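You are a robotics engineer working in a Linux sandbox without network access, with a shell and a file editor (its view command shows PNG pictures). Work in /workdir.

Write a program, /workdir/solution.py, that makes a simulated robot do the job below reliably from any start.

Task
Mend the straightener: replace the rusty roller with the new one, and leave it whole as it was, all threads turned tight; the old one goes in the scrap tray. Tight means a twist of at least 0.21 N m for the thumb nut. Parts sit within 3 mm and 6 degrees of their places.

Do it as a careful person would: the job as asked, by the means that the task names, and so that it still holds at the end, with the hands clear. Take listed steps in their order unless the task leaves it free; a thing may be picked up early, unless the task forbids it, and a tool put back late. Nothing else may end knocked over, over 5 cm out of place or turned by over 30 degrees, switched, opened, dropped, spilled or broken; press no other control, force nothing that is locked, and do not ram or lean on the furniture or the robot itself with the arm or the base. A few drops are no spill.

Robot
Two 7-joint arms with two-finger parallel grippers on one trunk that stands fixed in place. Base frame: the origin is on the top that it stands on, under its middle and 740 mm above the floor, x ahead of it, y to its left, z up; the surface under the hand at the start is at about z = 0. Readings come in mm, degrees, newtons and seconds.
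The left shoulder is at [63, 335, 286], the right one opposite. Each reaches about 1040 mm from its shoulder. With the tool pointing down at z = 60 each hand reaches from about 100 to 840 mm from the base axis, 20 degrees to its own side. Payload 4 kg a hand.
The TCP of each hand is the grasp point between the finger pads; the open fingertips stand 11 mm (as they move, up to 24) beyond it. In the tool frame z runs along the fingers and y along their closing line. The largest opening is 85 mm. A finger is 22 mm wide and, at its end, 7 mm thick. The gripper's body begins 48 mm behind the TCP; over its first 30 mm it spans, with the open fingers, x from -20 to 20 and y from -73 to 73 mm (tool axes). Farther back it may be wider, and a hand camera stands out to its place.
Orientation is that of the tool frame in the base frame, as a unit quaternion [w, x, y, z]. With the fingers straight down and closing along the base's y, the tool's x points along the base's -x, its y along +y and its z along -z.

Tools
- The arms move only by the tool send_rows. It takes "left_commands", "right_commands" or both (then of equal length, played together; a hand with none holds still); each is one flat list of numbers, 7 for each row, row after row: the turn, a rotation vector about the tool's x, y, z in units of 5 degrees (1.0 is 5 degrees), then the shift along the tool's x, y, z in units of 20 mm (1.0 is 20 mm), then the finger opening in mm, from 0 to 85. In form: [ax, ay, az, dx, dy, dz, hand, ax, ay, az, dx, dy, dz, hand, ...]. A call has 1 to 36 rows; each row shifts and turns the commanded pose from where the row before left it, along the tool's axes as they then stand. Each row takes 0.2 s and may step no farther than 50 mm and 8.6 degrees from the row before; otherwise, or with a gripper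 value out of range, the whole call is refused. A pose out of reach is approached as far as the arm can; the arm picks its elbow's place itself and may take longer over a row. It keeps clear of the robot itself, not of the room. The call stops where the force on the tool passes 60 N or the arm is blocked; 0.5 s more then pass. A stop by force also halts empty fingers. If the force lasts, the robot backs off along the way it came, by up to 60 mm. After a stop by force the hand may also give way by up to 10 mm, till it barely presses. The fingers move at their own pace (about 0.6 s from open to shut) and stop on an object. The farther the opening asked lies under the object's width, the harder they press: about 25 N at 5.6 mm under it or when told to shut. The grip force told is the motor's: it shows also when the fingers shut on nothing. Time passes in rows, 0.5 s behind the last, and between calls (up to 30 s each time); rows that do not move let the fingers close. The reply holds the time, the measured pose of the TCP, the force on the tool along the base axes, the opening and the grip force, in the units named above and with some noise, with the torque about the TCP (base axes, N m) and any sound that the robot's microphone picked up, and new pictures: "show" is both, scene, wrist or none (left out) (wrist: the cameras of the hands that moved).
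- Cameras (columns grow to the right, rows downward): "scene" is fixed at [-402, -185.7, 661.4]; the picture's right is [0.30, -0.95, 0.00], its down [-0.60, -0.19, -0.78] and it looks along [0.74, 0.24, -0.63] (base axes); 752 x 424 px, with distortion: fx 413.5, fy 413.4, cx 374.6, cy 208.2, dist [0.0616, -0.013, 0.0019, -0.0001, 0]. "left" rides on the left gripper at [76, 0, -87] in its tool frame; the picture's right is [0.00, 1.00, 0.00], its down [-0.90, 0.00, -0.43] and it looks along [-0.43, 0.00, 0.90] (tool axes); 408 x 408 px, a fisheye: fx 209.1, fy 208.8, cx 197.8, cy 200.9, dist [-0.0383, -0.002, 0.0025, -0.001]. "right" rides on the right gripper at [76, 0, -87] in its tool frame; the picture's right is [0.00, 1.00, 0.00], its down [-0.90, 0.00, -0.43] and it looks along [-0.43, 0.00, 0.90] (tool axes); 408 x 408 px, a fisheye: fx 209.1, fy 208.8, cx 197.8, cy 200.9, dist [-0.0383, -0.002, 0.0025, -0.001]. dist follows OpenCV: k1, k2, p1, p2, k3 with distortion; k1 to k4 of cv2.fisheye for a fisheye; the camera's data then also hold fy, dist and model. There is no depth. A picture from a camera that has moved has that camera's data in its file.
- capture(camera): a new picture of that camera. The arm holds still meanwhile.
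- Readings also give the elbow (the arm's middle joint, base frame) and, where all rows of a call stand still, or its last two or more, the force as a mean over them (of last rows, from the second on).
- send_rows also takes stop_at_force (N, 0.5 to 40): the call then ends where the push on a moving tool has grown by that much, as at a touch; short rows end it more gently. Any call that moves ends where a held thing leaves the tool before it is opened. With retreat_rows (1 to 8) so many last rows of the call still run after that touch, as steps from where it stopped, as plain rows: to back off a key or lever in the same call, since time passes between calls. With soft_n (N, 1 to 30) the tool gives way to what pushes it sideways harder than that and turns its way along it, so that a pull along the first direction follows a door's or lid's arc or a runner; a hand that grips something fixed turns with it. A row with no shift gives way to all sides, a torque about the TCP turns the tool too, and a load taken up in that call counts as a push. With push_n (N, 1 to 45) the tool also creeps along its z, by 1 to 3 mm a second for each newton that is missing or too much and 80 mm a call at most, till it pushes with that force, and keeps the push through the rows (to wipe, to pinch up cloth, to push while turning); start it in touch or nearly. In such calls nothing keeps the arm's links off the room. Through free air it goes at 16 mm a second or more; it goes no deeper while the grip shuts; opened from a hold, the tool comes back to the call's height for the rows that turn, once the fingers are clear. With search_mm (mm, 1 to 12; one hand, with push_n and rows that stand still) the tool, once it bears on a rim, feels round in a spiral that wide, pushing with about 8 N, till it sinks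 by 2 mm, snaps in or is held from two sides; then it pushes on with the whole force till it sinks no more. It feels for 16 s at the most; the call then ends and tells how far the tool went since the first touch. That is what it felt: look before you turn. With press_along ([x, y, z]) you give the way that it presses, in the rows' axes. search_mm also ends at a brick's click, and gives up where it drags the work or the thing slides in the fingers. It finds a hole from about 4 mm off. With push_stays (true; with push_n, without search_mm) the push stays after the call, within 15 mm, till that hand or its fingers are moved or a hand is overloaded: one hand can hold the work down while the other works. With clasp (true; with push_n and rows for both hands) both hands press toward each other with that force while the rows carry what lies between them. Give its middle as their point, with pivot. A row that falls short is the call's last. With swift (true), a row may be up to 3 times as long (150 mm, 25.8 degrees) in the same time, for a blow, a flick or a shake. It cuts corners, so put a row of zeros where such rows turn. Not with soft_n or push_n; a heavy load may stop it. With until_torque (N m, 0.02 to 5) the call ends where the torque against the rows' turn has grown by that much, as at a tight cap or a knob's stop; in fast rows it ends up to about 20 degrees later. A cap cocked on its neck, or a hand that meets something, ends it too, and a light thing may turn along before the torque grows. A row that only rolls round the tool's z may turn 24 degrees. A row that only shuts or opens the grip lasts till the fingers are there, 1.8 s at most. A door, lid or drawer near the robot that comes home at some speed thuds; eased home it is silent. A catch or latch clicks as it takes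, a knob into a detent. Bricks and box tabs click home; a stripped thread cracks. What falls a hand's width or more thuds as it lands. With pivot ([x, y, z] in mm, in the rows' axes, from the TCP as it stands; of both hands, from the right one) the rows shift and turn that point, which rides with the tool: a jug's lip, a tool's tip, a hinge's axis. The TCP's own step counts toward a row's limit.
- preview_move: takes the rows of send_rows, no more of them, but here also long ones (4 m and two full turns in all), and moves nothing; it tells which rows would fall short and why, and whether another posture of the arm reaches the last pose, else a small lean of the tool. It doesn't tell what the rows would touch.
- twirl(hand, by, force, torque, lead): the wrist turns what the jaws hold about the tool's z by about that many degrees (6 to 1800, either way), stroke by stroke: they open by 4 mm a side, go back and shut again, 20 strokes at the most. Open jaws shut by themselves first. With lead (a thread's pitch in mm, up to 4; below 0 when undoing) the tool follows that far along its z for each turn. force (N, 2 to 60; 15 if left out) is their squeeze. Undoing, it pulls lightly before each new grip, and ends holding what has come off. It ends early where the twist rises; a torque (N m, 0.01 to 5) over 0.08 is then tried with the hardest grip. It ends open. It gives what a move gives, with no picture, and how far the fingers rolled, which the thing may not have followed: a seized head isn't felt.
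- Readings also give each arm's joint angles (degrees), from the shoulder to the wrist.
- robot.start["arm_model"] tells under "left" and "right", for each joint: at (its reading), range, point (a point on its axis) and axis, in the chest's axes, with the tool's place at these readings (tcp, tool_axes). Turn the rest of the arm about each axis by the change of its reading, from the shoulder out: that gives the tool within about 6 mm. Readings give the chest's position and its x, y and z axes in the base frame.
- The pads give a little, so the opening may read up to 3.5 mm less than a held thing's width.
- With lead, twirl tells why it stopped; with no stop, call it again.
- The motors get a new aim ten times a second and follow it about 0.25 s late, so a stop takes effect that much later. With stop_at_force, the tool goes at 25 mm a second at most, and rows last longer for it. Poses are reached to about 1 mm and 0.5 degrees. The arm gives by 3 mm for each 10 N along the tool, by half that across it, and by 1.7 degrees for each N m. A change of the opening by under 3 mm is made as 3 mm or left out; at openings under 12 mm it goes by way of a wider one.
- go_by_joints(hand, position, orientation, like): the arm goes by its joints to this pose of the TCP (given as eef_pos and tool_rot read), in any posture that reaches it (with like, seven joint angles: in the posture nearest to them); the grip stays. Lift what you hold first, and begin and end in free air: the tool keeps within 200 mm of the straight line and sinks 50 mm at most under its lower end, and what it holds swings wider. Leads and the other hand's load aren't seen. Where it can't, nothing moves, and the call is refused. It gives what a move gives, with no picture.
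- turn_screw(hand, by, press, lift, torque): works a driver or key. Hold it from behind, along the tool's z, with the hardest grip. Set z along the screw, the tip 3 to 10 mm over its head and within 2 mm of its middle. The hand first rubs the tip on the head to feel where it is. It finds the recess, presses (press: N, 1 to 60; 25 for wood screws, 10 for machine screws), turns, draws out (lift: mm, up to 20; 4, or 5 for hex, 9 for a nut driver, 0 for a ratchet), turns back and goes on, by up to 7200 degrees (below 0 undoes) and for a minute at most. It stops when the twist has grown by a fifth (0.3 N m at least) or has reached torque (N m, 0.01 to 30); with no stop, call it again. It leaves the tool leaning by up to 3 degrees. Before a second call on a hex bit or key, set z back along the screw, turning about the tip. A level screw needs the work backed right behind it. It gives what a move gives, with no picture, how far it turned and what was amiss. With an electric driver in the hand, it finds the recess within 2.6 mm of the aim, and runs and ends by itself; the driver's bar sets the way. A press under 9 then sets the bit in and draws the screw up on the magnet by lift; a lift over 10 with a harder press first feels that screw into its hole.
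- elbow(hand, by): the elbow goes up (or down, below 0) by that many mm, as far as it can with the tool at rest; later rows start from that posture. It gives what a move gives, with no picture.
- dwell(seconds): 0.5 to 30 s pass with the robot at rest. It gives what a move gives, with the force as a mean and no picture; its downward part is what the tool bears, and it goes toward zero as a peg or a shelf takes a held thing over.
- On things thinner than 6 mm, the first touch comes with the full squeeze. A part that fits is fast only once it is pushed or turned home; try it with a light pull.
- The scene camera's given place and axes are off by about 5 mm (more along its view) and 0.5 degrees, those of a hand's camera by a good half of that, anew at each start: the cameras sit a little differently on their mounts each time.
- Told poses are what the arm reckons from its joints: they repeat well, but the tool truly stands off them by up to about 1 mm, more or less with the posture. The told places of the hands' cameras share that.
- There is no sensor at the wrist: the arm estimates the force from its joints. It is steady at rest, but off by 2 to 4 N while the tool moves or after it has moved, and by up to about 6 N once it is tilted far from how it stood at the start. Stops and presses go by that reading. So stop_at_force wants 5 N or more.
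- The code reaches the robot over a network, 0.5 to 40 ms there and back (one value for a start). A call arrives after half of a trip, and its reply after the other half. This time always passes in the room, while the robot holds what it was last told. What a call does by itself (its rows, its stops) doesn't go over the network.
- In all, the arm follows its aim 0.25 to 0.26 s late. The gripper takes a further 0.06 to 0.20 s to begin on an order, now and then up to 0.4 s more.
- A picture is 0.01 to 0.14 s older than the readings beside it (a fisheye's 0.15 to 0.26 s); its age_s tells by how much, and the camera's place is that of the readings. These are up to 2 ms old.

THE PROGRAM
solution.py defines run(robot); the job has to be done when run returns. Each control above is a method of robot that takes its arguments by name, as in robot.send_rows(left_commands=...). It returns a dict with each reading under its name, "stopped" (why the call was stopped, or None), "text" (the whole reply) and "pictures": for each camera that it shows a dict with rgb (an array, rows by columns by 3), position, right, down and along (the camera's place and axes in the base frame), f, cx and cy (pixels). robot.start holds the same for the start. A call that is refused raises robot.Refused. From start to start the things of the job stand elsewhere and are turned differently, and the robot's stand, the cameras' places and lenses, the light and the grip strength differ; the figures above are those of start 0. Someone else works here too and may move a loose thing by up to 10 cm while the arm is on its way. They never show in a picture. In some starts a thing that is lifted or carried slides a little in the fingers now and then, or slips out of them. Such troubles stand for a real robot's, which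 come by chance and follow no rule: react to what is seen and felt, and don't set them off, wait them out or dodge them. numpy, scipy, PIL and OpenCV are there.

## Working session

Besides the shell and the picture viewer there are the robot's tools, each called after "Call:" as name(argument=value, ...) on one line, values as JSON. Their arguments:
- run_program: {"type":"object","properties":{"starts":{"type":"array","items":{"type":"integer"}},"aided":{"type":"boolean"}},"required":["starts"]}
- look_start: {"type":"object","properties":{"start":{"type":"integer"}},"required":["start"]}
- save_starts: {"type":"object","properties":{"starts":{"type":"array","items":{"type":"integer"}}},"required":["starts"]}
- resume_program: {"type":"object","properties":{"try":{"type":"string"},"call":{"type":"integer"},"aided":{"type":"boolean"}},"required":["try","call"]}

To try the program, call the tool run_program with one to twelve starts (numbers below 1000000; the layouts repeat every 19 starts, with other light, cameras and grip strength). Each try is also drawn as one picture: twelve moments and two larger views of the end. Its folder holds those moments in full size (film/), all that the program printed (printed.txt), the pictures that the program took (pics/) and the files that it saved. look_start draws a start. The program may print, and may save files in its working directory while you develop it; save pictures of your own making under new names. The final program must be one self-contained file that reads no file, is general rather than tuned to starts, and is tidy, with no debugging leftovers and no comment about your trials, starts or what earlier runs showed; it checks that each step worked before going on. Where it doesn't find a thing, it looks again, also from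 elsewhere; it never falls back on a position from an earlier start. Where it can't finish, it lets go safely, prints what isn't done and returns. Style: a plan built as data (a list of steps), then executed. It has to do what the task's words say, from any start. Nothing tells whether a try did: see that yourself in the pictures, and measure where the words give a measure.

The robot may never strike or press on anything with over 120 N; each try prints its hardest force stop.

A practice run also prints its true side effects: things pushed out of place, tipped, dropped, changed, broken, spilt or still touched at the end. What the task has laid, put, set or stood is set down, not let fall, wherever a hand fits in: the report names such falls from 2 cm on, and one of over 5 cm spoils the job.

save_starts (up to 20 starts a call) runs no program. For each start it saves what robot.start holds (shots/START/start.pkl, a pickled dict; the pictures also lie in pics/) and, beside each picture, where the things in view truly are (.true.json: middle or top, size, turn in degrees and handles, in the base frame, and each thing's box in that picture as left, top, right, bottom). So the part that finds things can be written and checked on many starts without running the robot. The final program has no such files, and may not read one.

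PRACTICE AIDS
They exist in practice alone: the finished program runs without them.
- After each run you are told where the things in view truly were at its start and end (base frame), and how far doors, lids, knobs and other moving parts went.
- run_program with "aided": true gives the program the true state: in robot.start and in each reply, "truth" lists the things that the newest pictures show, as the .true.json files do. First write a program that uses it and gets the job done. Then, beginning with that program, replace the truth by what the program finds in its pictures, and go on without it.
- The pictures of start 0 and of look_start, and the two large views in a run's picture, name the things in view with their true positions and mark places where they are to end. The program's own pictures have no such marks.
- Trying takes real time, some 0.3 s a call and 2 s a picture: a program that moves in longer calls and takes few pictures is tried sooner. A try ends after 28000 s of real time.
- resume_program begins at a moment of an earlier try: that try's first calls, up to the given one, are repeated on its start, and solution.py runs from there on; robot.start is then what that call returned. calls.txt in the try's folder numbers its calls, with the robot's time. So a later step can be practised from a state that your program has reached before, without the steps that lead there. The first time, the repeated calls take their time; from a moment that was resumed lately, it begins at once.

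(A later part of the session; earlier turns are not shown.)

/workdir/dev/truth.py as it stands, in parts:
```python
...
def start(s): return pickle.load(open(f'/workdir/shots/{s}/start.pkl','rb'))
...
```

```bash
cd /workdir; cat > dev/xlib.py <<'E'
import numpy as np, cv2, pickle, time
from scipy.spatial.transform import Rotation as Rot
def qR(q): return Rot.from_quat([q[1],q[2],q[3],q[0]]).as_matrix()
def down(az,tilt=0.0):
    """tool pointing down, camera side (tool x) towards azimuth az; tilt>0 swings fingers towards the camera side"""
    a=np.radians(az); x=np.array([np.cos(a),np.sin(a),0]); z=np.array([0,0,-1.0])
    return np.column_stack([x,np.cross(z,x),z])@Rot.from_euler('y',tilt,degrees=True).as_matrix()
class X:
    def __init__(s,robot):
        s.r=robot; s.last=robot.start; s.open={h:min(85,robot.start[h+'_finger_gap']) for h in('left','right')}; s.shots=[]
    def pose(s,h): return np.array(s.last[h+'_eef_pos']),qR(s.last[h+'_tool_rot'])
    def call(s,n,h,full=False,**k):
        t=time.time()
        r=getattr(s.r,n)(**k)
        if h+'_eef_pos' in r: s.last=r
        ex={a:b for a,b in r.items() if not a.startswith(('left_','right_','chest')) and a not in('text','pictures','truth','t') and b is not None}
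        print(n,'%.1fs'%(time.time()-t),'t',r.get('t'),[r.get(h+'_'+a) for a in('eef_pos','force','ft_torque','finger_gap','grasp_force','joint angles')],ex)
        if full: print(r['text'])
        return r
    def rows(s,h,p,R,op,step=30,turn=8,hold=0):
        p0,R0=s.pose(h); p=np.array(p,float)
        rv=Rot.from_matrix(R0.T@R).as_rotvec()
        n=max(1,int(np.ceil(max(np.linalg.norm(p-p0)/step,np.degrees(np.linalg.norm(rv))/turn))))
        out=[];Rc=R0
        for i in range(n):
            out.append([*np.degrees(rv/n)/5,*(Rc.T@(p-p0)/n/20),op]); Rc=Rc@Rot.from_rotvec(rv/n).as_matrix()
        return out+[[0]*6+[op]]*hold
    def move(s,h,p,R=None,op=None,step=30,hold=0,full=False,**k):
        if R is None: R=s.pose(h)[1]
        if op is not None: s.open[h]=op
        rows=s.rows(h,p,R,s.open[h],step,hold=hold)
        for i in range(0,len(rows),36):
            r=s.call('send_rows',h,full,**{h+'_commands':[float(v) for row in rows[i:i+36] for v in row]},**k)
        return r
    def still(s,h,n,op=None,full=False,**k):
        if op is not None: s.open[h]=op
        return s.call('send_rows',h,full,**{h+'_commands':[0,0,0,0,0,0,float(s.open[h])]*n},**k)
    def shot(s,h,tag=''):
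        r=s.r.capture(camera=h); P=dict(r['pictures'][h])
        if h!='scene':
            if h+'_eef_pos' in r: s.last=r
            P['tcp'],P['R']=s.pose(h); P['gap']=s.last[h+'_finger_gap']
        P['tag']=tag; P['hand']=h; P['truth']=r.get('truth'); s.shots.append(P)
        pickle.dump(s.shots,open('shots.pkl','wb'))
        return r
E
cat > dev/e1.py <<'E'
def run(robot):
    import os; print(os.getcwd(), os.listdir('.'))
    x=X(robot); h='right'
    c=np.array([314,-118,-5.5]); yaw=-87
    a=np.radians(yaw); F=np.array([[np.cos(a),-np.sin(a),0],[np.sin(a),np.cos(a),0],[0,0,1]])
    W=lambda *p:c+F@np.array(p,float)
    x.move(h,[380,-300,340],down(180),full=True)
    x.move(h,W(60,150,200),down(yaw-90+10,-40)); r=x.shot(h,'leaflet'); print(r['text'], r.keys())
    x.move(h,W(0,180,190),down(yaw-90+10,-40)); x.shot(h,'leaflet')
    x.move(h,W(170,200,190),down(yaw-90+10,-40)); x.shot(h,'leaflet')
    x.move(h,W(0,0,200),down(yaw-90)); x.shot(h,'top')
    x.move(h,W(0,30,130),down(yaw-90)); x.shot(h,'top')
    x.move(h,W(0,0,130),down(yaw-180)); x.shot(h,'top')
    x.move(h,W(0,0,130),down(yaw-90))
    print(robot.preview_move(right_commands=[float(v) for r in x.rows(h,W(0,0,130),down(yaw),85) for v in r]))
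    x.move(h,W(0,0,130),down(yaw),full=True); x.shot(h,'top')
    x.move(h,W(-112,-22,130),down(yaw-90)); x.shot(h,'nut')
    x.move(h,W(-112,-22,98),down(yaw-90),op=55); x.shot(h,'nut')
    x.call('twirl',h,True,hand=h,by=-1800,lead=-2.0,force=25); x.shot(h,'nut');x.shot('scene')
E
cat dev/xlib.py dev/e1.py > solution.py
```

```text
(no output)
```

Call:
run_program(starts=[2], aided=true)

```text
start 2: the program ran to its end; ended at 98 s after 24 calls; force stops 0; side effects: none; picture: runs/002_start2/film.png
truly, at the start (base frame, mm): roller middle [332.0, -43.0, 30.0], turned -87.0 degrees; roller middle [336.0, -117.0, 30.0], turned -87.0 degrees; roller middle [339.0, -191.0, 30.0], turned -87.0 degrees; roller middle [355.0, -301.0, 10.0], turned 136.0 degrees; roller middle [293.0, -156.0, 30.0], turned -87.0 degrees; bridge plate middle [314.0, -118.0, 71.0], turned -87.0 degrees; black washer middle [286.0, -7.0, 65.0], turned -87.0 degrees; black washer middle [297.0, -231.0, 65.0], turned -87.0 degrees; thumb nut middle [286.0, -7.0, 81.0], turned -87.0 degrees; thumb nut middle [297.0, -231.0, 83.0], turned 127.0 degrees; rusty roller middle [290.0, -82.0, 30.0], turned -87.0 degrees; scrap top [311.0, 226.0, -1.0], turned -85.0 degrees; leaflet middle [615.0, -184.0, 127.0], turned -77.0 degrees; scrap tray middle [311.0, 226.0, 12.0], turned -85.0 degrees
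truly, at the end (base frame, mm): roller middle [332.0, -43.0, 30.0], turned -87.0 degrees; roller middle [336.0, -117.0, 30.0], turned -87.0 degrees; roller middle [339.0, -191.0, 30.0], turned -87.0 degrees; roller middle [355.0, -301.0, 10.0], turned 136.0 degrees; roller middle [293.0, -156.0, 30.0], turned -87.0 degrees; bridge plate middle [314.0, -118.0, 71.0], turned -87.0 degrees; black washer middle [286.0, -7.0, 65.0], turned -87.0 degrees; black washer middle [297.0, -231.0, 65.0], turned -87.0 degrees; thumb nut middle [286.0, -7.0, 84.0], turned 44.0 degrees; thumb nut middle [297.0, -231.0, 83.0], turned 127.0 degrees; rusty roller middle [290.0, -82.0, 30.0], turned -87.0 degrees; scrap top [311.0, 226.0, -1.0], turned -85.0 degrees; scrap tray middle [311.0, 226.0, 12.0], turned -85.0 degrees; leaflet middle [615.0, -184.0, 127.0], turned -77.0 degrees
ay', 'centre': [311.0, 226.0, 12.0], 'size': [130.0, 110.0, 35.0], 'yaw': -85.0, 'tilt': 0, 'foot_top_z': [-5.0, 30.0]}], 'pictures': {}}
send_rows 1.4s t 20.4 [[314.4, -118.2, 124.3], [1.2, -1.3, -1.1], [0.14, 0.05, -0.16], 85.2, 0.0, [94.1, 60.4, 100.3, 124.9, -60.1, 80.9, -55.6]] {"right joints allow a turn about the tool's z of": [130.0, -360.0]}
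t: 20.4
left_eef_pos: [455.9, 62.0, 376.6]
left_tool_rot: [0.0, 0.0, 1.0, 0.001]
left_force: [0.0, -0.1, 0.4]
left_ft_torque: [0.03, -0.03, 0.0]
left_finger_gap: 85.2
left_grasp_force: 0.2
left_joint angles: [26.2, 23.8, -13.3, 64.2, 5.4, 92.6, 141.8]
left_elbow: [213.1, 260.9, 672.0]
right_eef_pos: [314.4, -118.2, 124.3]
right_tool_rot: [-0.001, 0.727, -0.687, 0.001]
right_force: [1.2, -1.3, -1.1]
right_ft_torque: [0.14, 0.05, -0.16]
right_finger_gap: 85.2
right_grasp_force: 0.0
right_joint angles: [94.1, 60.4, 100.3, 124.9, -60.1, 80.9, -55.6]
right_elbow: [47.1, 39.0, 488.0]
right joints allow a turn about the tool's z of: [130.0, -360.0]
chest position: [0.3, 0.1, 285.9]
chest axes: [[1.0, 0.0, 0.0], [0.0, 1.0, 0.0], [0.0, 0.0, 1.0]]
send_rows 1.7s t 24.0 [[287.3, -7.3, 124.2], [0.1, -1.9, -0.6], [0.3, -0.11, -0.21], 85.2, 0.2, [104.0, 69.4, 101.9, 113.4, -66.2, 91.7, -165.2]] {"right joints allow a turn about the tool's z of": [10.0, -360.0]}
send_rows 0.5s t 25.0 [[285.6, -7.1, 92.3], [-1.1, -1.5, 0.0], [0.2, -0.2, -0.12], 55.2, 0.0, [103.3, 72.5, 99.0, 115.8, -70.5, 90.2, -163.3]] {"right joints allow a turn about the tool's z of": [10.0, -360.0]}
twirl 49.0s t 97.5 [[286.8, -7.3, 97.5], [-0.8, -0.2, -1.0], [-0.04, -0.19, -0.02], 46.0, 0.3, [38.6, 31.2, -23.3, 112.5, 19.5, 40.4, 59.1]] {'fingers rolled': -851.0, 'strokes': 5}
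t: 97.5
left_eef_pos: [455.9, 62.0, 376.6]
left_tool_rot: [0.0, 0.0, 1.0, 0.001]
left_force: [0.5, -0.2, 0.6]
left_mean force: [0.47, -0.11, 0.6]
left_ft_torque: [0.02, 0.06, 0.01]
left_finger_gap: 85.2
left_grasp_force: 0.1
left_joint angles: [26.2, 23.8, -13.3, 64.2, 5.4, 92.6, 141.8]
left_elbow: [212.9, 261.0, 671.0]
right_eef_pos: [286.8, -7.3, 97.5]
right_tool_rot: [0.006, 0.398, 0.917, -0.004]
right_force: [-0.8, -0.2, -1.0]
right_mean force: [-0.77, -0.2, -0.99]
right_ft_torque: [-0.04, -0.19, -0.02]
right_finger_gap: 46.0
right_grasp_force: 0.3
right_joint angles: [38.6, 31.2, -23.3, 112.5, 19.5, 40.4, 59.1]
right_elbow: [232.0, -200.0, 646.9]
chest position: [0.3, 0.1, 285.9]
chest axes: [[1.0, 0.0, 0.0], [0.0, 1.0, 0.0], [0.0, 0.0, 1.0]]
fingers rolled: -851.0
strokes: 5
```

```bash
cd /workdir; ls -R runs/002_start2; cut -c1-700 runs/002_start2/printed.txt | grep -v '^left_\|^chest\|^right_' ; cat runs/002_start2/calls.txt | cut -c1-200
```

```text
runs/002_start2:
calls.txt
film
film.png
pics
printed.txt
shots.pkl
solution.py

runs/002_start2/film:
00_0s.png
01_5s.png
02_5s.png
03_12s.png
04_17s.png
05_17s.png
06_24s.png
07_24s.png
08_97s.png
09_98s.png
10_98s.png
11_98s.png

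runs/002_start2/pics:
000_left.json
000_left.png
000_right.json
000_right.png
000_scene.json
000_scene.png
004_right.json
004_right.png
006_right.json
006_right.png
008_right.json
008_right.png
011_right.json
011_right.png
013_right.json
013_right.png
015_right.json
015_right.png
020_right.json
020_right.png
023_right.json
023_right.png
025_right.json
025_right.png
028_right.json
028_right.png
029_scene.json
029_scene.png
/workdir/runs/002_start2 ['.link', 'solution.py', 'printed.txt', 'pics']
send_rows 0.9s t 1.8 [[380.3, -300.6, 339.9], [0.5, -0.1, 0.4], [0.07, 0.1, -0.14], 85.2, 0.0, [92.1, 5.5, 95.6, 100.5, -5.6, 80.0, -175.6]] {"right joints allow a turn about the tool's z of": [60.0, -360.0]}
t: 1.8
right joints allow a turn about the tool's z of: [60.0, -360.0]
send_rows 1.7s t 5.5 [[465.9, -170.0, 194.3], [-0.2, -1.5, -2.5], [0.24, -0.35, -0.16], 85.2, 0.1, [40.3, 10.4, 13.8, 138.3, -43.5, -10.0, -148.9]] {"right joints allow a turn about the tool's z of": [40.0, -360.0]}
taken dict_keys(['stopped', 'text', 'taken', 'truth', 'pictures'])
send_rows 0.8s t 7.0 [[494.5, -107.7, 184.9], [0.6, -0.9, -1.4], [0.33, -0.18, -0.2], 85.2, 0.1, [52.4, 18.1, 20.3, 130.2, -57.0, -9.2, -142.9]] {"right joints allow a turn about the tool's z of": [50.0, -360.0]}
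send_rows 1.0s t 9.0 [[522.1, -277.7, 184.3], [1.7, 0.0, -1.4], [-0.03, -0.06, -0.16], 85.2, 0.1, [-20.0, 17.1, -26.1, 133.7, -6.1, -8.6, -163.2]] {"right joints allow a turn about the tool's z of": [90.0, -360.0]}
send_rows 1.8s t 12.3 [[313.9, -117.8, 194.7], [0.9, -1.7, -0.8], [0.28, 0.18, -0.09], 85.2, 0.1, [100.4, 30.0, 85.9, 118.5, -33.7, 63.3, -175.5]] {"right joints allow a turn about the tool's z of": [40.0, -360.0]}
send_rows 0.6s t 13.5 [[343.0, -116.7, 124.2], [1.8, -2.0, 0.0], [0.26, 0.26, -0.06], 85.2, 0.0, [87.4, 41.9, 77.9, 120.6, -48.9, 60.2, -160.7]] {"right joints allow a turn about the tool's z of": [30.0, -360.0]}
send_rows 1.2s t 15.7 [[329.1, -118.7, 124.5], [0.3, -0.9, -0.5], [0.19, 0.06, -0.07], 85.2, 0.0, [81.8, 88.1, 124.6, 122.6, -67.9, 117.6, -175.2]] {'right hand out of reach, approached as far as the arm can': 'row 7 (row 7: joint 6, 7 at its end (1 is at the shoulder); short by 2.0 mm and 7.0 degrees)', "right joints allow a turn about the tool's z of": [0.0, -360.0]}
send_rows 0.9s t 17.5 [[313.3, -117.7, 124.2], [1.2, -1.7, -0.8], [0.28, 0.11, -0.18], 85.2, 0.0, [90.6, 73.8, 111.7, 124.7, -64.1, 97.9, -138.1]] {"right joints allow a turn about the tool's z of": [40.0, -360.0]}
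{'stopped': None, 'text': 'every row is in reach', 'every row is in reach': '', 'truth': [{'name': 'roller', 'centre': [332.0, -43.0, 30.0], 'size': [40.0, 40.0, 30.0], 'yaw': -87.0, 'tilt': 0, 'foot_top_z': [15.0, 45.0]}, {'name': 'roller', 'centre': [336.0, -117.0, 30.0], 'size': [40.0, 40.0, 30.0], 'yaw': -87.0, 'tilt': 0, 'foot_top_z': [15.0, 45.0]}, {'name': 'roller', 'centre': [339.0, -191.0, 30.0], 'size': [40.0, 40.0, 30.0], 'yaw': -87.0, 'tilt': 0, 'foot_top_z': [15.0, 45.0]}, {'name': 'roller', 'centre': [355.0, -301.0, 10.0], 'size': [40.0, 40.0, 30.0], 'yaw': 136.0, 'tilt': 0, 'foot_top_z': [-5.0, 25.0]}, {'name': 'roller', 'centre': [293.0, -156.0, 30.0], 'size': [40.0, 40.0, 30
send_rows 1.4s t 20.4 [[314.4, -118.2, 124.3], [1.2, -1.3, -1.1], [0.14, 0.05, -0.16], 85.2, 0.0, [94.1, 60.4, 100.3, 124.9, -60.1, 80.9, -55.6]] {"right joints allow a turn about the tool's z of": [130.0, -360.0]}
t: 20.4
right joints allow a turn about the tool's z of: [130.0, -360.0]
send_rows 1.7s t 24.0 [[287.3, -7.3, 124.2], [0.1, -1.9, -0.6], [0.3, -0.11, -0.21], 85.2, 0.2, [104.0, 69.4, 101.9, 113.4, -66.2, 91.7, -165.2]] {"right joints allow a turn about the tool's z of": [10.0, -360.0]}
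send_rows 0.5s t 25.0 [[285.6, -7.1, 92.3], [-1.1, -1.5, 0.0], [0.2, -0.2, -0.12], 55.2, 0.0, [103.3, 72.5, 99.0, 115.8, -70.5, 90.2, -163.3]] {"right joints allow a turn about the tool's z of": [10.0, -360.0]}
twirl 49.0s t 97.5 [[286.8, -7.3, 97.5], [-0.8, -0.2, -1.0], [-0.04, -0.19, -0.02], 46.0, 0.3, [38.6, 31.2, -23.3, 112.5, 19.5, 40.4, 59.1]] {'fingers rolled': -851.0, 'strokes': 5}
t: 97.5
fingers rolled: -851.0
strokes: 5
1 1.8 s send_rows
2 5.5 s send_rows
3 5.5 s capture
4 7.0 s send_rows
5 7.1 s capture
6 9.0 s send_rows
7 9.0 s capture
8 12.3 s send_rows
9 12.3 s capture
10 13.5 s send_rows
11 13.5 s capture
12 15.7 s send_rows
13 15.7 s capture
14 17.5 s send_rows
15 17.5 s preview_move
16 20.4 s send_rows
17 20.4 s capture
18 24.0 s send_rows
19 24.0 s capture
20 25.0 s send_rows
21 25.0 s capture
22 97.5 s twirl
23 97.5 s capture
24 97.5 s capture
```

View /workdir/runs/002_start2/film.png

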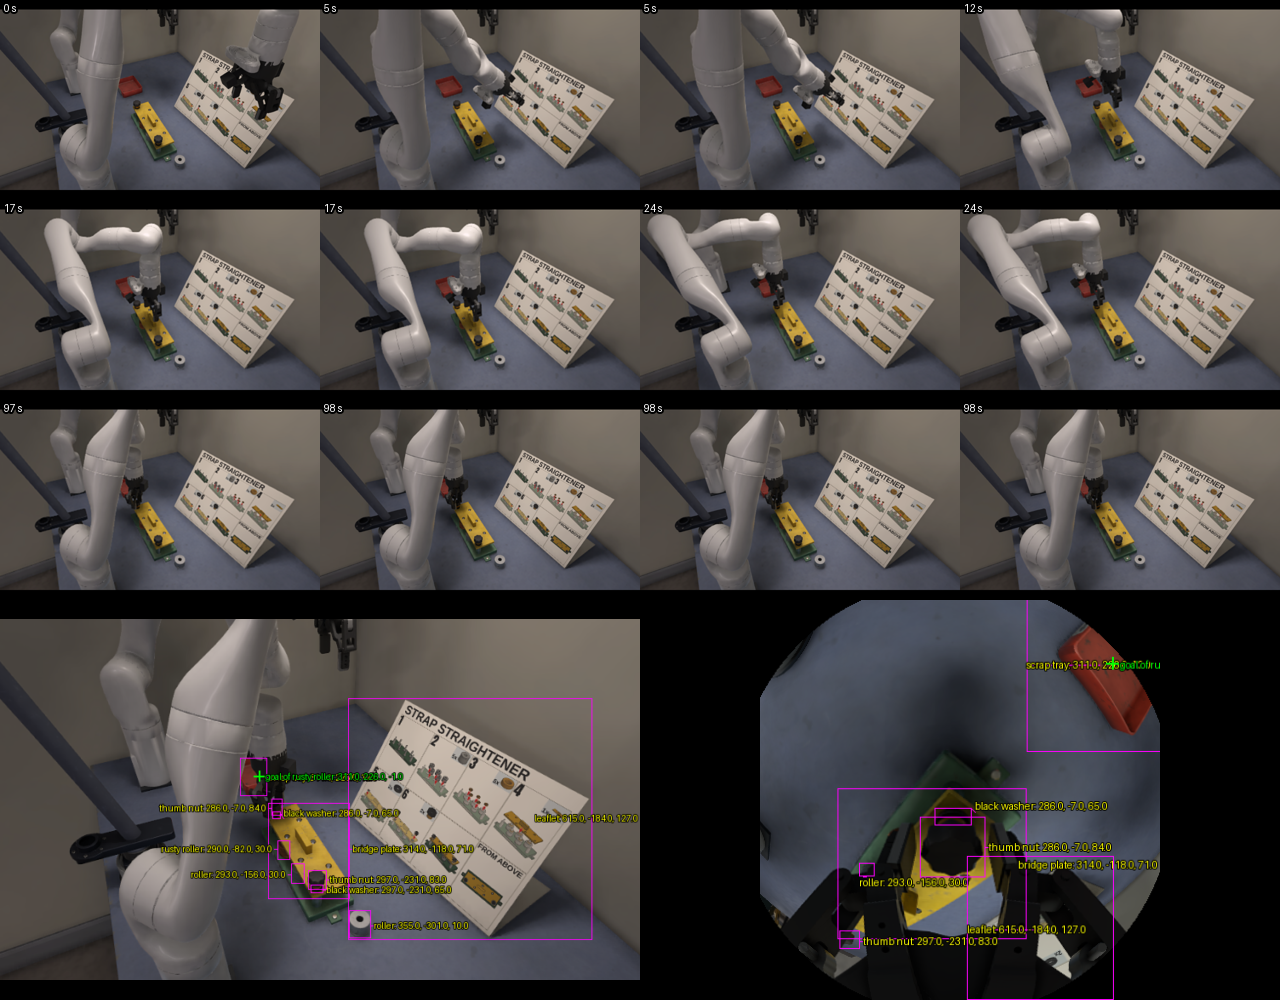

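```bash
cd /workdir; cat > dev/mont.py <<'E'
import sys,glob
from PIL import Image,ImageDraw
# mont.py out cols scale [crop=l,t,r,b] files...
out,cols,sc=sys.argv[1],int(sys.argv[2]),float(sys.argv[3]); fs=sys.argv[4:]; crop=None; gam=1
while '=' in fs[0]:
    k,v=fs.pop(0).split('=')
    if k=='crop': crop=tuple(map(int,v.split(',')))
    if k=='g': gam=float(v)
ims=[]
for f in fs:
    im=Image.open(f).convert('RGB')
    if crop: im=im.crop(crop)
    if gam!=1: im=im.point(lambda v:int(255*(v/255)**gam))
    im=im.resize((int(im.width*sc),int(im.height*sc)),Image.BICUBIC); ImageDraw.Draw(im).text((2,2),'/'.join(f.replace('/pics','').split('/')[-2:]),fill=(255,255,0)); ims.append(im)
w=max(i.width for i in ims);h=max(i.height for i in ims)
M=Image.new('RGB',(w*cols,h*((len(ims)+cols-1)//cols)))
for i,im in enumerate(ims): M.paste(im,(w*(i%cols),h*(i//cols)))
M.save(out)
E
P=runs/002_start2/pics; python3 dev/mont.py dev/v.png 2 2 g=0.8 $P/004_right.png $P/006_right.png $P/013_right.png $P/023_right.png
```

```text
(no output)
```

View /workdir/dev/v.png

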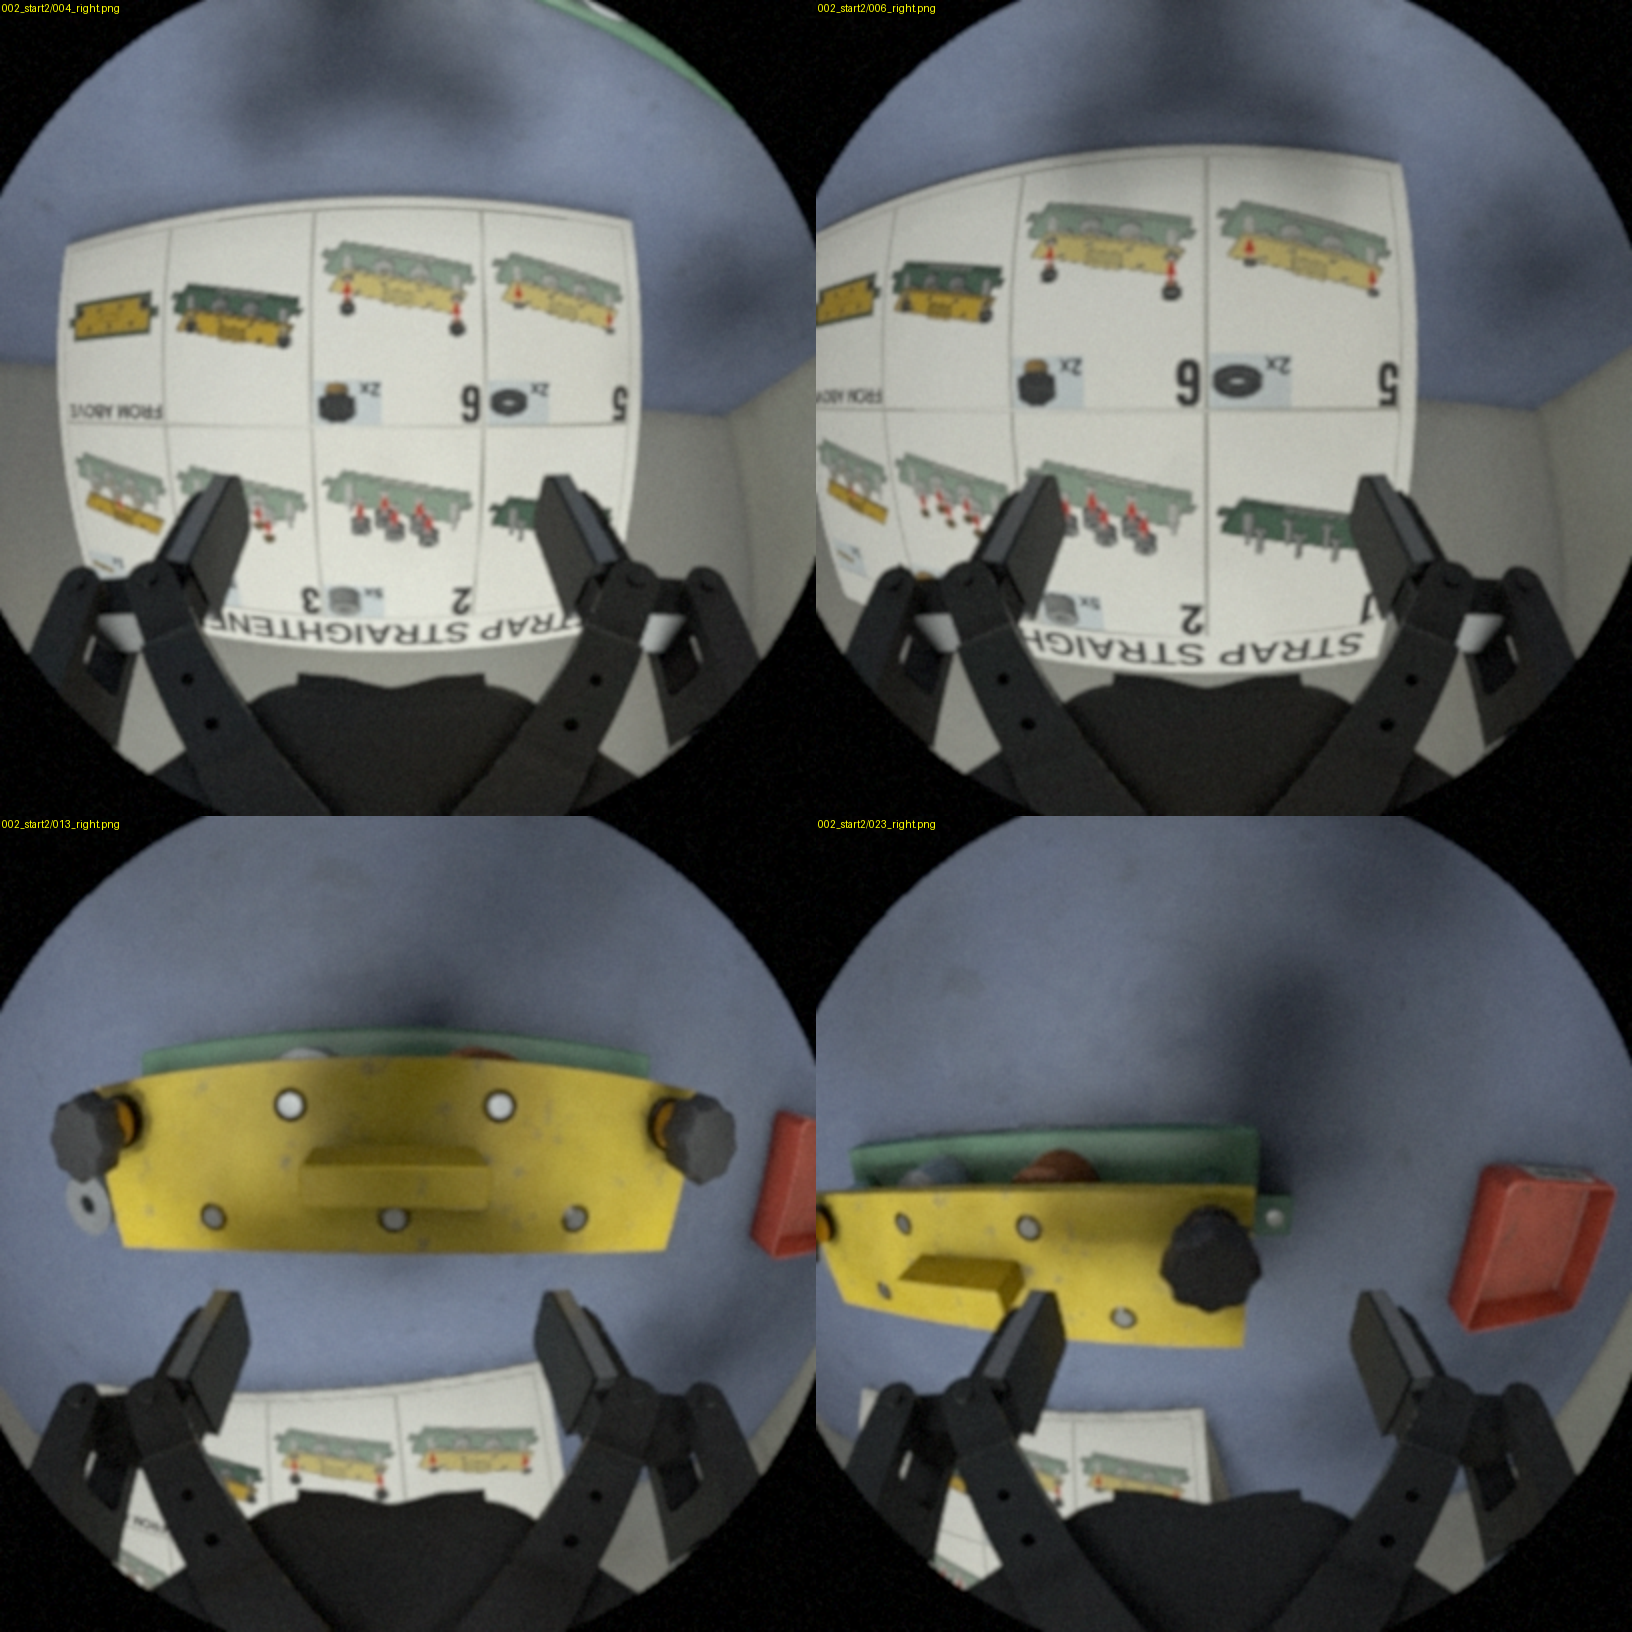

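```bash
cd /workdir; cat > dev/e2.py <<'E'
def run(robot):
    x=X(robot); h='right'
    c=np.array([314,-118,-5.5]); yaw=-87
    a=np.radians(yaw); F=np.array([[np.cos(a),-np.sin(a),0],[np.sin(a),np.cos(a),0],[0,0,1]])
    W=lambda *p:c+F@np.array(p,float)
    for i in range(4):
        r=x.call('twirl',h,False,hand=h,by=-1800,lead=-1.5,force=25); x.shot(h,'nut')
        print(r['text'].split('chest axes')[1])
        if r['right_grasp_force']>3: break
    x.open[h]=20
    p,R=x.pose(h)
    x.move(h,p+[0,0,30]); x.shot(h,'held')
    x.move(h,W(-112,-22,130),down(yaw-90+60)); x.shot(h,'held')
    x.move(h,W(-112,-110,130)); x.shot(h,'held')
    x.move(h,W(-112,-110,40)); x.shot(h,'held')
    x.move(h,W(-112,-110,18),step=2,stop_at_force=6,full=True); x.shot(h,'held')
    x.still(h,1,op=55)
    x.move(h,W(-112,-110,70)); x.shot(h,'nut')
    x.move(h,W(-112,-110,130))
    x.move(h,W(-112,-22,115)); x.shot(h,'stud')
    x.move(h,W(-112,-22,86),op=45); x.shot(h,'stud')
    x.move(h,W(-112,-22,70),step=2,stop_at_force=6); x.shot(h,'stud')
    x.shot('scene')
E
cat dev/xlib.py dev/e2.py > solution.py
```

```text
(no output)
```

Call:
resume_program(try="002_start2", call=22, aided=true)

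```text
start 2: the program ran to its end; ended at 241 s after 25 calls; force stops 0; side effects: st bridge is still touched; picture: runs/003_start2/film.png
truly, at the start (base frame, mm): roller middle [332.0, -43.0, 30.0], turned -87.0 degrees; roller middle [336.0, -117.0, 30.0], turned -87.0 degrees; roller middle [339.0, -191.0, 30.0], turned -87.0 degrees; roller middle [355.0, -301.0, 10.0], turned 136.0 degrees; roller middle [293.0, -156.0, 30.0], turned -87.0 degrees; bridge plate middle [314.0, -118.0, 71.0], turned -87.0 degrees; black washer middle [286.0, -7.0, 65.0], turned -87.0 degrees; black washer middle [297.0, -231.0, 65.0], turned -87.0 degrees; thumb nut middle [286.0, -7.0, 81.0], turned -87.0 degrees; thumb nut middle [297.0, -231.0, 83.0], turned 127.0 degrees; rusty roller middle [290.0, -82.0, 30.0], turned -87.0 degrees; scrap top [311.0, 226.0, -1.0], turned -85.0 degrees; leaflet middle [615.0, -184.0, 127.0], turned -77.0 degrees; scrap tray middle [311.0, 226.0, 12.0], turned -85.0 degrees
truly, at the end (base frame, mm): roller middle [332.0, -43.0, 30.0], turned -87.0 degrees; roller middle [336.0, -117.0, 30.0], turned -87.0 degrees; roller middle [339.0, -191.0, 30.0], turned -87.0 degrees; roller middle [355.0, -301.0, 10.0], turned 136.0 degrees; roller middle [293.0, -156.0, 30.0], turned -87.0 degrees; bridge plate middle [314.0, -118.0, 71.0], turned -87.0 degrees; black washer middle [286.0, -7.0, 65.0], turned -87.0 degrees; black washer middle [297.0, -231.0, 65.0], turned -87.0 degrees; thumb nut middle [199.0, -10.0, 8.0], turned -25.0 degrees; thumb nut middle [297.0, -231.0, 83.0], turned 127.0 degrees; rusty roller middle [290.0, -82.0, 30.0], turned -87.0 degrees; scrap top [311.0, 226.0, -1.0], turned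 -85.0 degrees; scrap tray middle [311.0, 226.0, 12.0], turned -85.0 degrees; leaflet middle [615.0, -184.0, 127.0], turned -77.0 degrees
os: [455.9, 62.0, 376.6]
left_tool_rot: [0.0, 0.0, 1.0, 0.001]
left_force: [2.1, 1.8, 1.2]
left_ft_torque: [-0.41, 0.32, 0.05]
left_finger_gap: 85.2
left_grasp_force: 0.0
left_joint angles: [26.1, 23.8, -13.4, 64.2, 5.5, 92.6, 141.8]
left_elbow: [213.9, 261.0, 671.0]
right_eef_pos: [199.0, -10.6, 24.6]
right_tool_rot: [0.0, -0.524, 0.852, 0.0]
right_force: [0.5, -1.3, 0.6]
right_ft_torque: [0.08, 0.1, 0.01]
right_finger_gap: 32.8
right_grasp_force: 89.5
right_joint angles: [31.0, 48.9, -52.2, 123.9, 64.2, 41.4, 114.7]
right_elbow: [333.3, -175.1, 565.8]
right joints allow a turn about the tool's z of: [360.0, -70.0]
chest position: [0.3, 0.1, 285.9]
chest axes: [[1.0, 0.0, 0.0], [0.0, 1.0, 0.0], [0.0, 0.0, 1.0]]
stopped in row 8 (right hand): the force on the tool changed by as much as was asked; the commanded pose now lies on the row's line, as far along as the tool got
send_rows 0.5s t 235.8 [[198.9, -10.6, 24.6], [0.4, -1.6, 0.4], [0.11, 0.08, 0.02], 54.8, 0.0, [31.0, 48.9, -52.2, 123.9, 64.2, 41.4, 114.7]] {"right joints allow a turn about the tool's z of": [360.0, -70.0]}
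send_rows 0.4s t 236.7 [[198.2, -12.8, 64.6], [-0.2, -2.6, -1.1], [0.46, -0.04, -0.07], 54.8, 0.0, [27.0, 44.7, -58.4, 122.8, 56.6, 46.0, 120.7]] {"right joints allow a turn about the tool's z of": [360.0, -70.0]}
send_rows 0.4s t 237.7 [[198.2, -11.6, 124.5], [0.0, -1.3, 0.5], [0.1, -0.05, -0.05], 54.8, 0.0, [21.0, 39.3, -67.4, 118.9, 46.4, 54.0, 128.7]] {"right joints allow a turn about the tool's z of": [360.0, -70.0]}
send_rows 0.5s t 239.0 [[286.7, -7.1, 109.6], [-1.0, -2.3, -0.3], [0.3, -0.18, -0.03], 54.8, 0.1, [14.0, 45.6, -64.6, 111.3, 50.0, 57.3, 140.5]] {"right joints allow a turn about the tool's z of": [360.0, -50.0]}
send_rows 4.1s t 240.2 [[285.8, -7.8, 83.5], [-1.5, -2.4, 6.7], [-0.14, -0.37, 0.01], 45.2, 1.7, [16.4, 47.5, -61.2, 112.9, 53.5, 54.3, 137.4]] {"right joints allow a turn about the tool's z of": [360.0, -50.0]}
send_rows 5.5s t 241.3 [[286.0, -8.1, 83.5], [-1.3, -1.0, 0.5], [-0.16, -0.3, -0.07], 44.8, 1.0, [16.4, 47.5, -61.2, 112.8, 53.4, 54.6, 137.5]] {'stopped': "stopped in row 3 (right hand): the force on the tool changed by as much as was asked; the commanded pose now lies on the row's line, as far along as the tool got", "right joints allow a turn about the tool's z of": [360.0, -50.0], 'stopped in row 3 (right hand)': "the force on the tool changed by as much as was asked; the commanded pose now lies on the row's line, as far along as the tool got"}
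```

```bash
cd /workdir; cut -c1-500 runs/003_start2/printed.txt | grep -v '^left_\|^chest\|^right_' | head -40; P=runs/003_start2/pics; ls $P; python3 dev/mont.py dev/v.png 4 2 g=0.7 crop=100,130,300,330 $P/*right.png
```

```text
twirl 38.5s t 174.4 [[285.4, -6.4, 101.8], [0.8, -0.3, 0.0], [0.0, 0.01, -0.08], 46.8, 0.3, [12.2, 48.7, -68.1, 112.6, 54.4, 58.0, 166.9]] {'fingers rolled': -860.0, 'strokes': 6}
: [[1.0, 0.0, 0.0], [0.0, 1.0, 0.0], [0.0, 0.0, 1.0]]
fingers rolled: -860.0
strokes: 6
twirl 27.1s t 228.2 [[286.7, -7.5, 110.6], [0.7, -2.8, -2.7], [0.36, 0.09, -0.15], 32.8, 89.7, [10.9, 49.5, -70.9, 111.7, 54.3, 60.9, 167.1]] {'stopped': 'it has come off its thread and is still held', 'fingers rolled': -540.0, 'strokes': 4}
: [[1.0, 0.0, 0.0], [0.0, 1.0, 0.0], [0.0, 0.0, 1.0]]
fingers rolled: -540.0
strokes: 4
stopped: it has come off its thread and is still held
send_rows 0.4s t 228.9 [[286.9, -8.0, 140.1], [1.1, -1.9, -2.5], [0.25, 0.05, -0.1], 32.8, 89.5, [8.8, 48.4, -75.7, 109.6, 51.8, 65.6, 168.6]] {"right joints allow a turn about the tool's z of": [360.0, -20.0]}
send_rows 0.8s t 230.2 [[285.7, -6.9, 125.0], [1.8, -0.4, -1.1], [0.0, 0.36, -0.05], 32.8, 89.6, [13.2, 44.2, -66.6, 110.6, 48.5, 59.3, 141.3]] {"right joints allow a turn about the tool's z of": [360.0, -50.0]}
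send_rows 0.7s t 231.4 [[198.4, -12.9, 124.2], [0.8, -1.3, -1.1], [0.15, 0.13, -0.13], 32.8, 89.5, [20.9, 39.5, -67.7, 119.0, 46.6, 54.2, 128.5]] {"right joints allow a turn about the tool's z of": [360.0, -70.0]}
send_rows 0.7s t 232.6 [[197.5, -11.3, 34.6], [0.2, -1.3, 0.1], [0.09, 0.04, -0.04], 32.8, 89.9, [30.2, 47.8, -53.7, 123.8, 62.4, 42.4, 116.0]] {"right joints allow a turn about the tool's z of": [360.0, -70.0]}
send_rows 1.2s t 234.7 [[199.0, -10.6, 24.6], [0.5, -1.3, 0.6], [0.08, 0.1, 0.01], 32.8, 89.5, [31.0, 48.9, -52.2, 123.9, 64.2, 41.4, 114.7]] {'stopped': "stopped in row 8 (right hand): the force on the tool changed by as much as was asked; the commanded pose now lies on the row's line, as far along as the tool got", "right joints allow a turn about the tool's z of": [360.0, -70.0], 'stopped in row 8 (right hand)': "the force on the tool changed by as much as was asked; the commanded pose now li
t: 234.7
right joints allow a turn about the tool's z of: [360.0, -70.0]
stopped in row 8 (right hand): the force on the tool changed by as much as was asked; the commanded pose now lies on the row's line, as far along as the tool got
send_rows 0.5s t 235.8 [[198.9, -10.6, 24.6], [0.4, -1.6, 0.4], [0.11, 0.08, 0.02], 54.8, 0.0, [31.0, 48.9, -52.2, 123.9, 64.2, 41.4, 114.7]] {"right joints allow a turn about the tool's z of": [360.0, -70.0]}
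send_rows 0.4s t 236.7 [[198.2, -12.8, 64.6], [-0.2, -2.6, -1.1], [0.46, -0.04, -0.07], 54.8, 0.0, [27.0, 44.7, -58.4, 122.8, 56.6, 46.0, 120.7]] {"right joints allow a turn about the tool's z of": [360.0, -70.0]}
send_rows 0.4s t 237.7 [[198.2, -11.6, 124.5], [0.0, -1.3, 0.5], [0.1, -0.05, -0.05], 54.8, 0.0, [21.0, 39.3, -67.4, 118.9, 46.4, 54.0, 128.7]] {"right joints allow a turn about the tool's z of": [360.0, -70.0]}
send_rows 0.5s t 239.0 [[286.7, -7.1, 109.6], [-1.0, -2.3, -0.3], [0.3, -0.18, -0.03], 54.8, 0.1, [14.0, 45.6, -64.6, 111.3, 50.0, 57.3, 140.5]] {"right joints allow a turn about the tool's z of": [360.0, -50.0]}
send_rows 4.1s t 240.2 [[285.8, -7.8, 83.5], [-1.5, -2.4, 6.7], [-0.14, -0.37, 0.01], 45.2, 1.7, [16.4, 47.5, -61.2, 112.9, 53.5, 54.3, 137.4]] {"right joints allow a turn about the tool's z of": [360.0, -50.0]}
send_rows 5.5s t 241.3 [[286.0, -8.1, 83.5], [-1.3, -1.0, 0.5], [-0.16, -0.3, -0.07], 44.8, 1.0, [16.4, 47.5, -61.2, 112.8, 53.4, 54.6, 137.5]] {'stopped': "stopped in row 3 (right hand): the force on the tool changed by as much as was asked; the commanded pose now lies on the row's line, as far along as the tool got", "right joints allow a turn about the tool's z of": [360.0, -50.0], 'stopped in row 3 (right hand)': "the force on the tool changed by as much as was asked; the commanded pose now 
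031_right.json
031_right.png
034_right.json
034_right.png
036_right.json
036_right.png
038_right.json
038_right.png
040_right.json
040_right.png
042_right.json
042_right.png
044_right.json
044_right.png
047_right.json
047_right.png
050_right.json
050_right.png
053_right.json
053_right.png
055_right.json
055_right.png
056_scene.json
056_scene.png
```

View /workdir/dev/v.png

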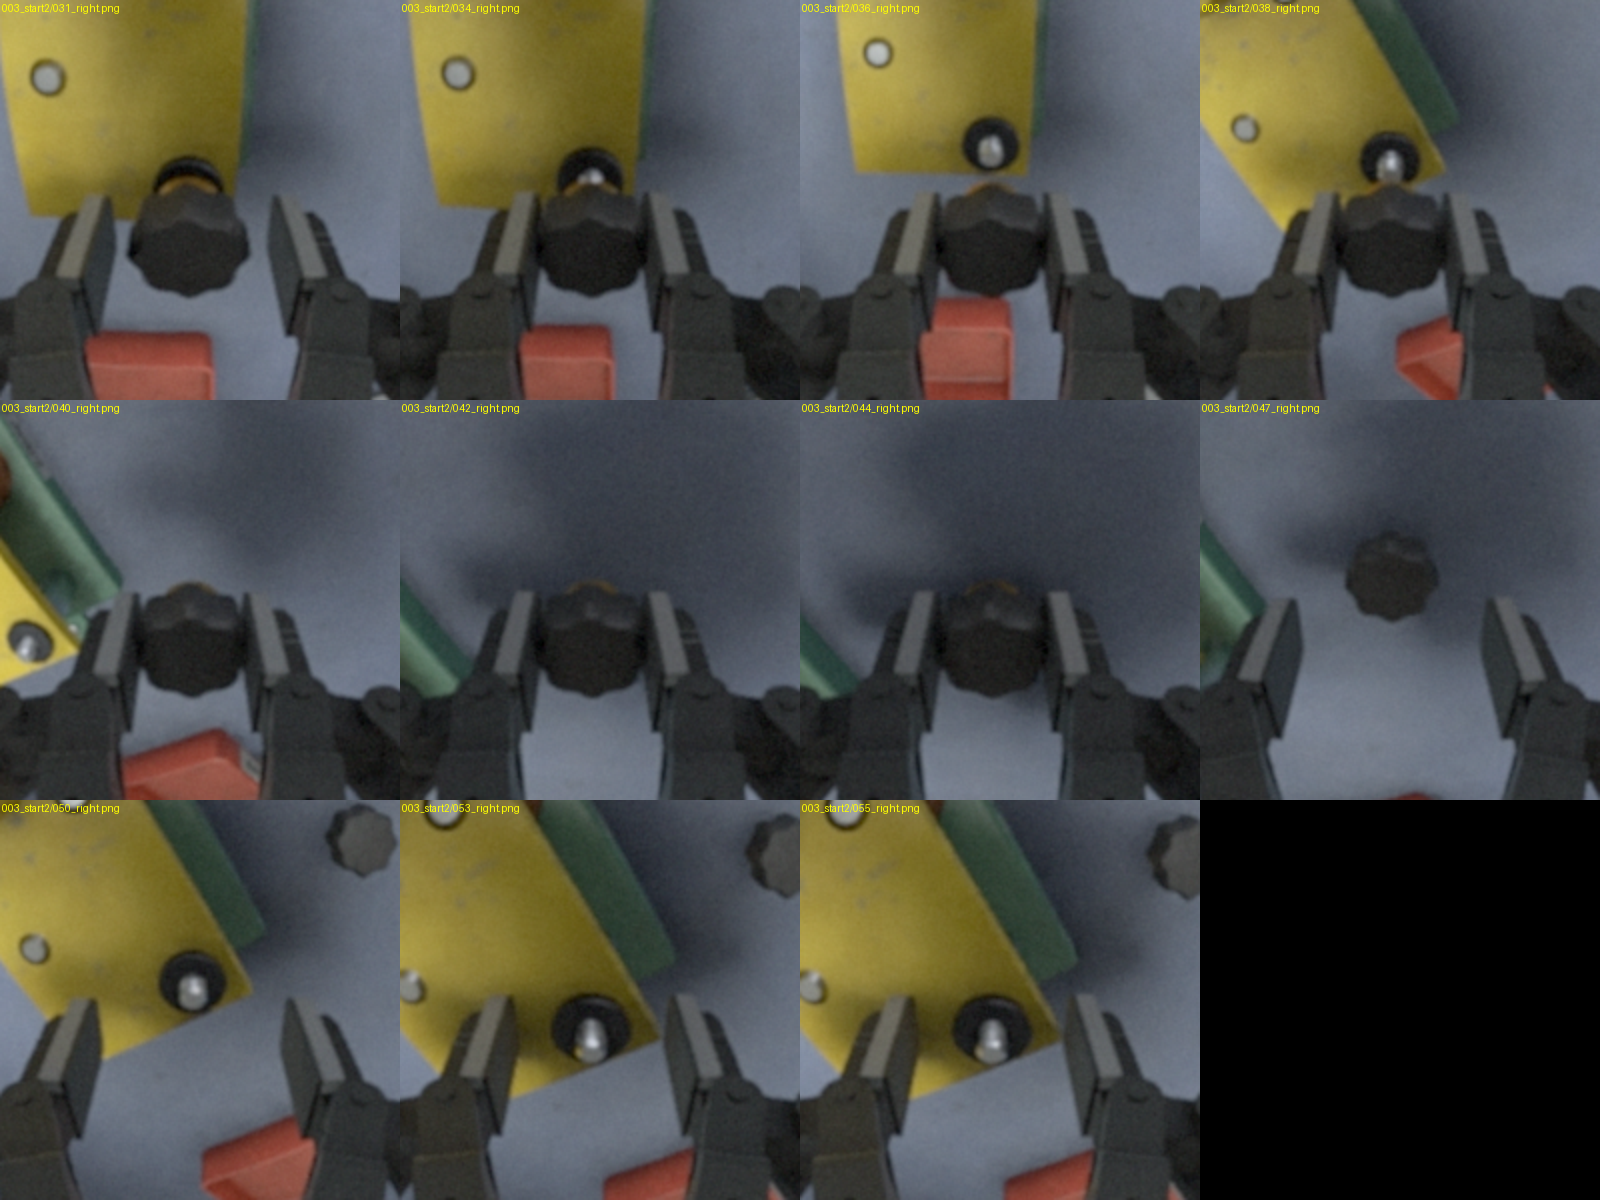

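Call:
save_starts(starts=[19,20,21,22,23,24,25,26,27,28,29,30,31,32,33,34,35,36,37])

```text
shots/19: start.pkl, pics/000_scene.true.json, pics/000_right.true.json, pics/000_left.true.json
shots/20: start.pkl, pics/000_scene.true.json, pics/000_right.true.json, pics/000_left.true.json
shots/21: start.pkl, pics/000_scene.true.json, pics/000_right.true.json, pics/000_left.true.json
shots/22: start.pkl, pics/000_scene.true.json, pics/000_right.true.json, pics/000_left.true.json
shots/23: start.pkl, pics/000_scene.true.json, pics/000_right.true.json, pics/000_left.true.json
shots/24: start.pkl, pics/000_scene.true.json, pics/000_right.true.json, pics/000_left.true.json
shots/25: start.pkl, pics/000_scene.true.json, pics/000_right.true.json, pics/000_left.true.json
shots/26: start.pkl, pics/000_scene.true.json, pics/000_right.true.json, pics/000_left.true.json
shots/27: start.pkl, pics/000_scene.true.json, pics/000_right.true.json, pics/000_left.true.json
shots/28: start.pkl, pics/000_scene.true.json, pics/000_right.true.json, pics/000_left.true.json
shots/29: start.pkl, pics/000_scene.true.json, pics/000_right.true.json, pics/000_left.true.json
shots/30: start.pkl, pics/000_scene.true.json, pics/000_right.true.json, pics/000_left.true.json
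shots/31: start.pkl, pics/000_scene.true.json, pics/000_right.true.json, pics/000_left.true.json
shots/32: start.pkl, pics/000_scene.true.json, pics/000_right.true.json, pics/000_left.true.json
shots/33: start.pkl, pics/000_scene.true.json, pics/000_right.true.json, pics/000_left.true.json
shots/34: start.pkl, pics/000_scene.true.json, pics/000_right.true.json, pics/000_left.true.json
shots/35: start.pkl, pics/000_scene.true.json, pics/000_right.true.json, pics/000_left.true.json
shots/36: start.pkl, pics/000_scene.true.json, pics/000_right.true.json, pics/000_left.true.json
shots/37: start.pkl, pics/000_scene.true.json, pics/000_right.true.json, pics/000_left.true.json
```

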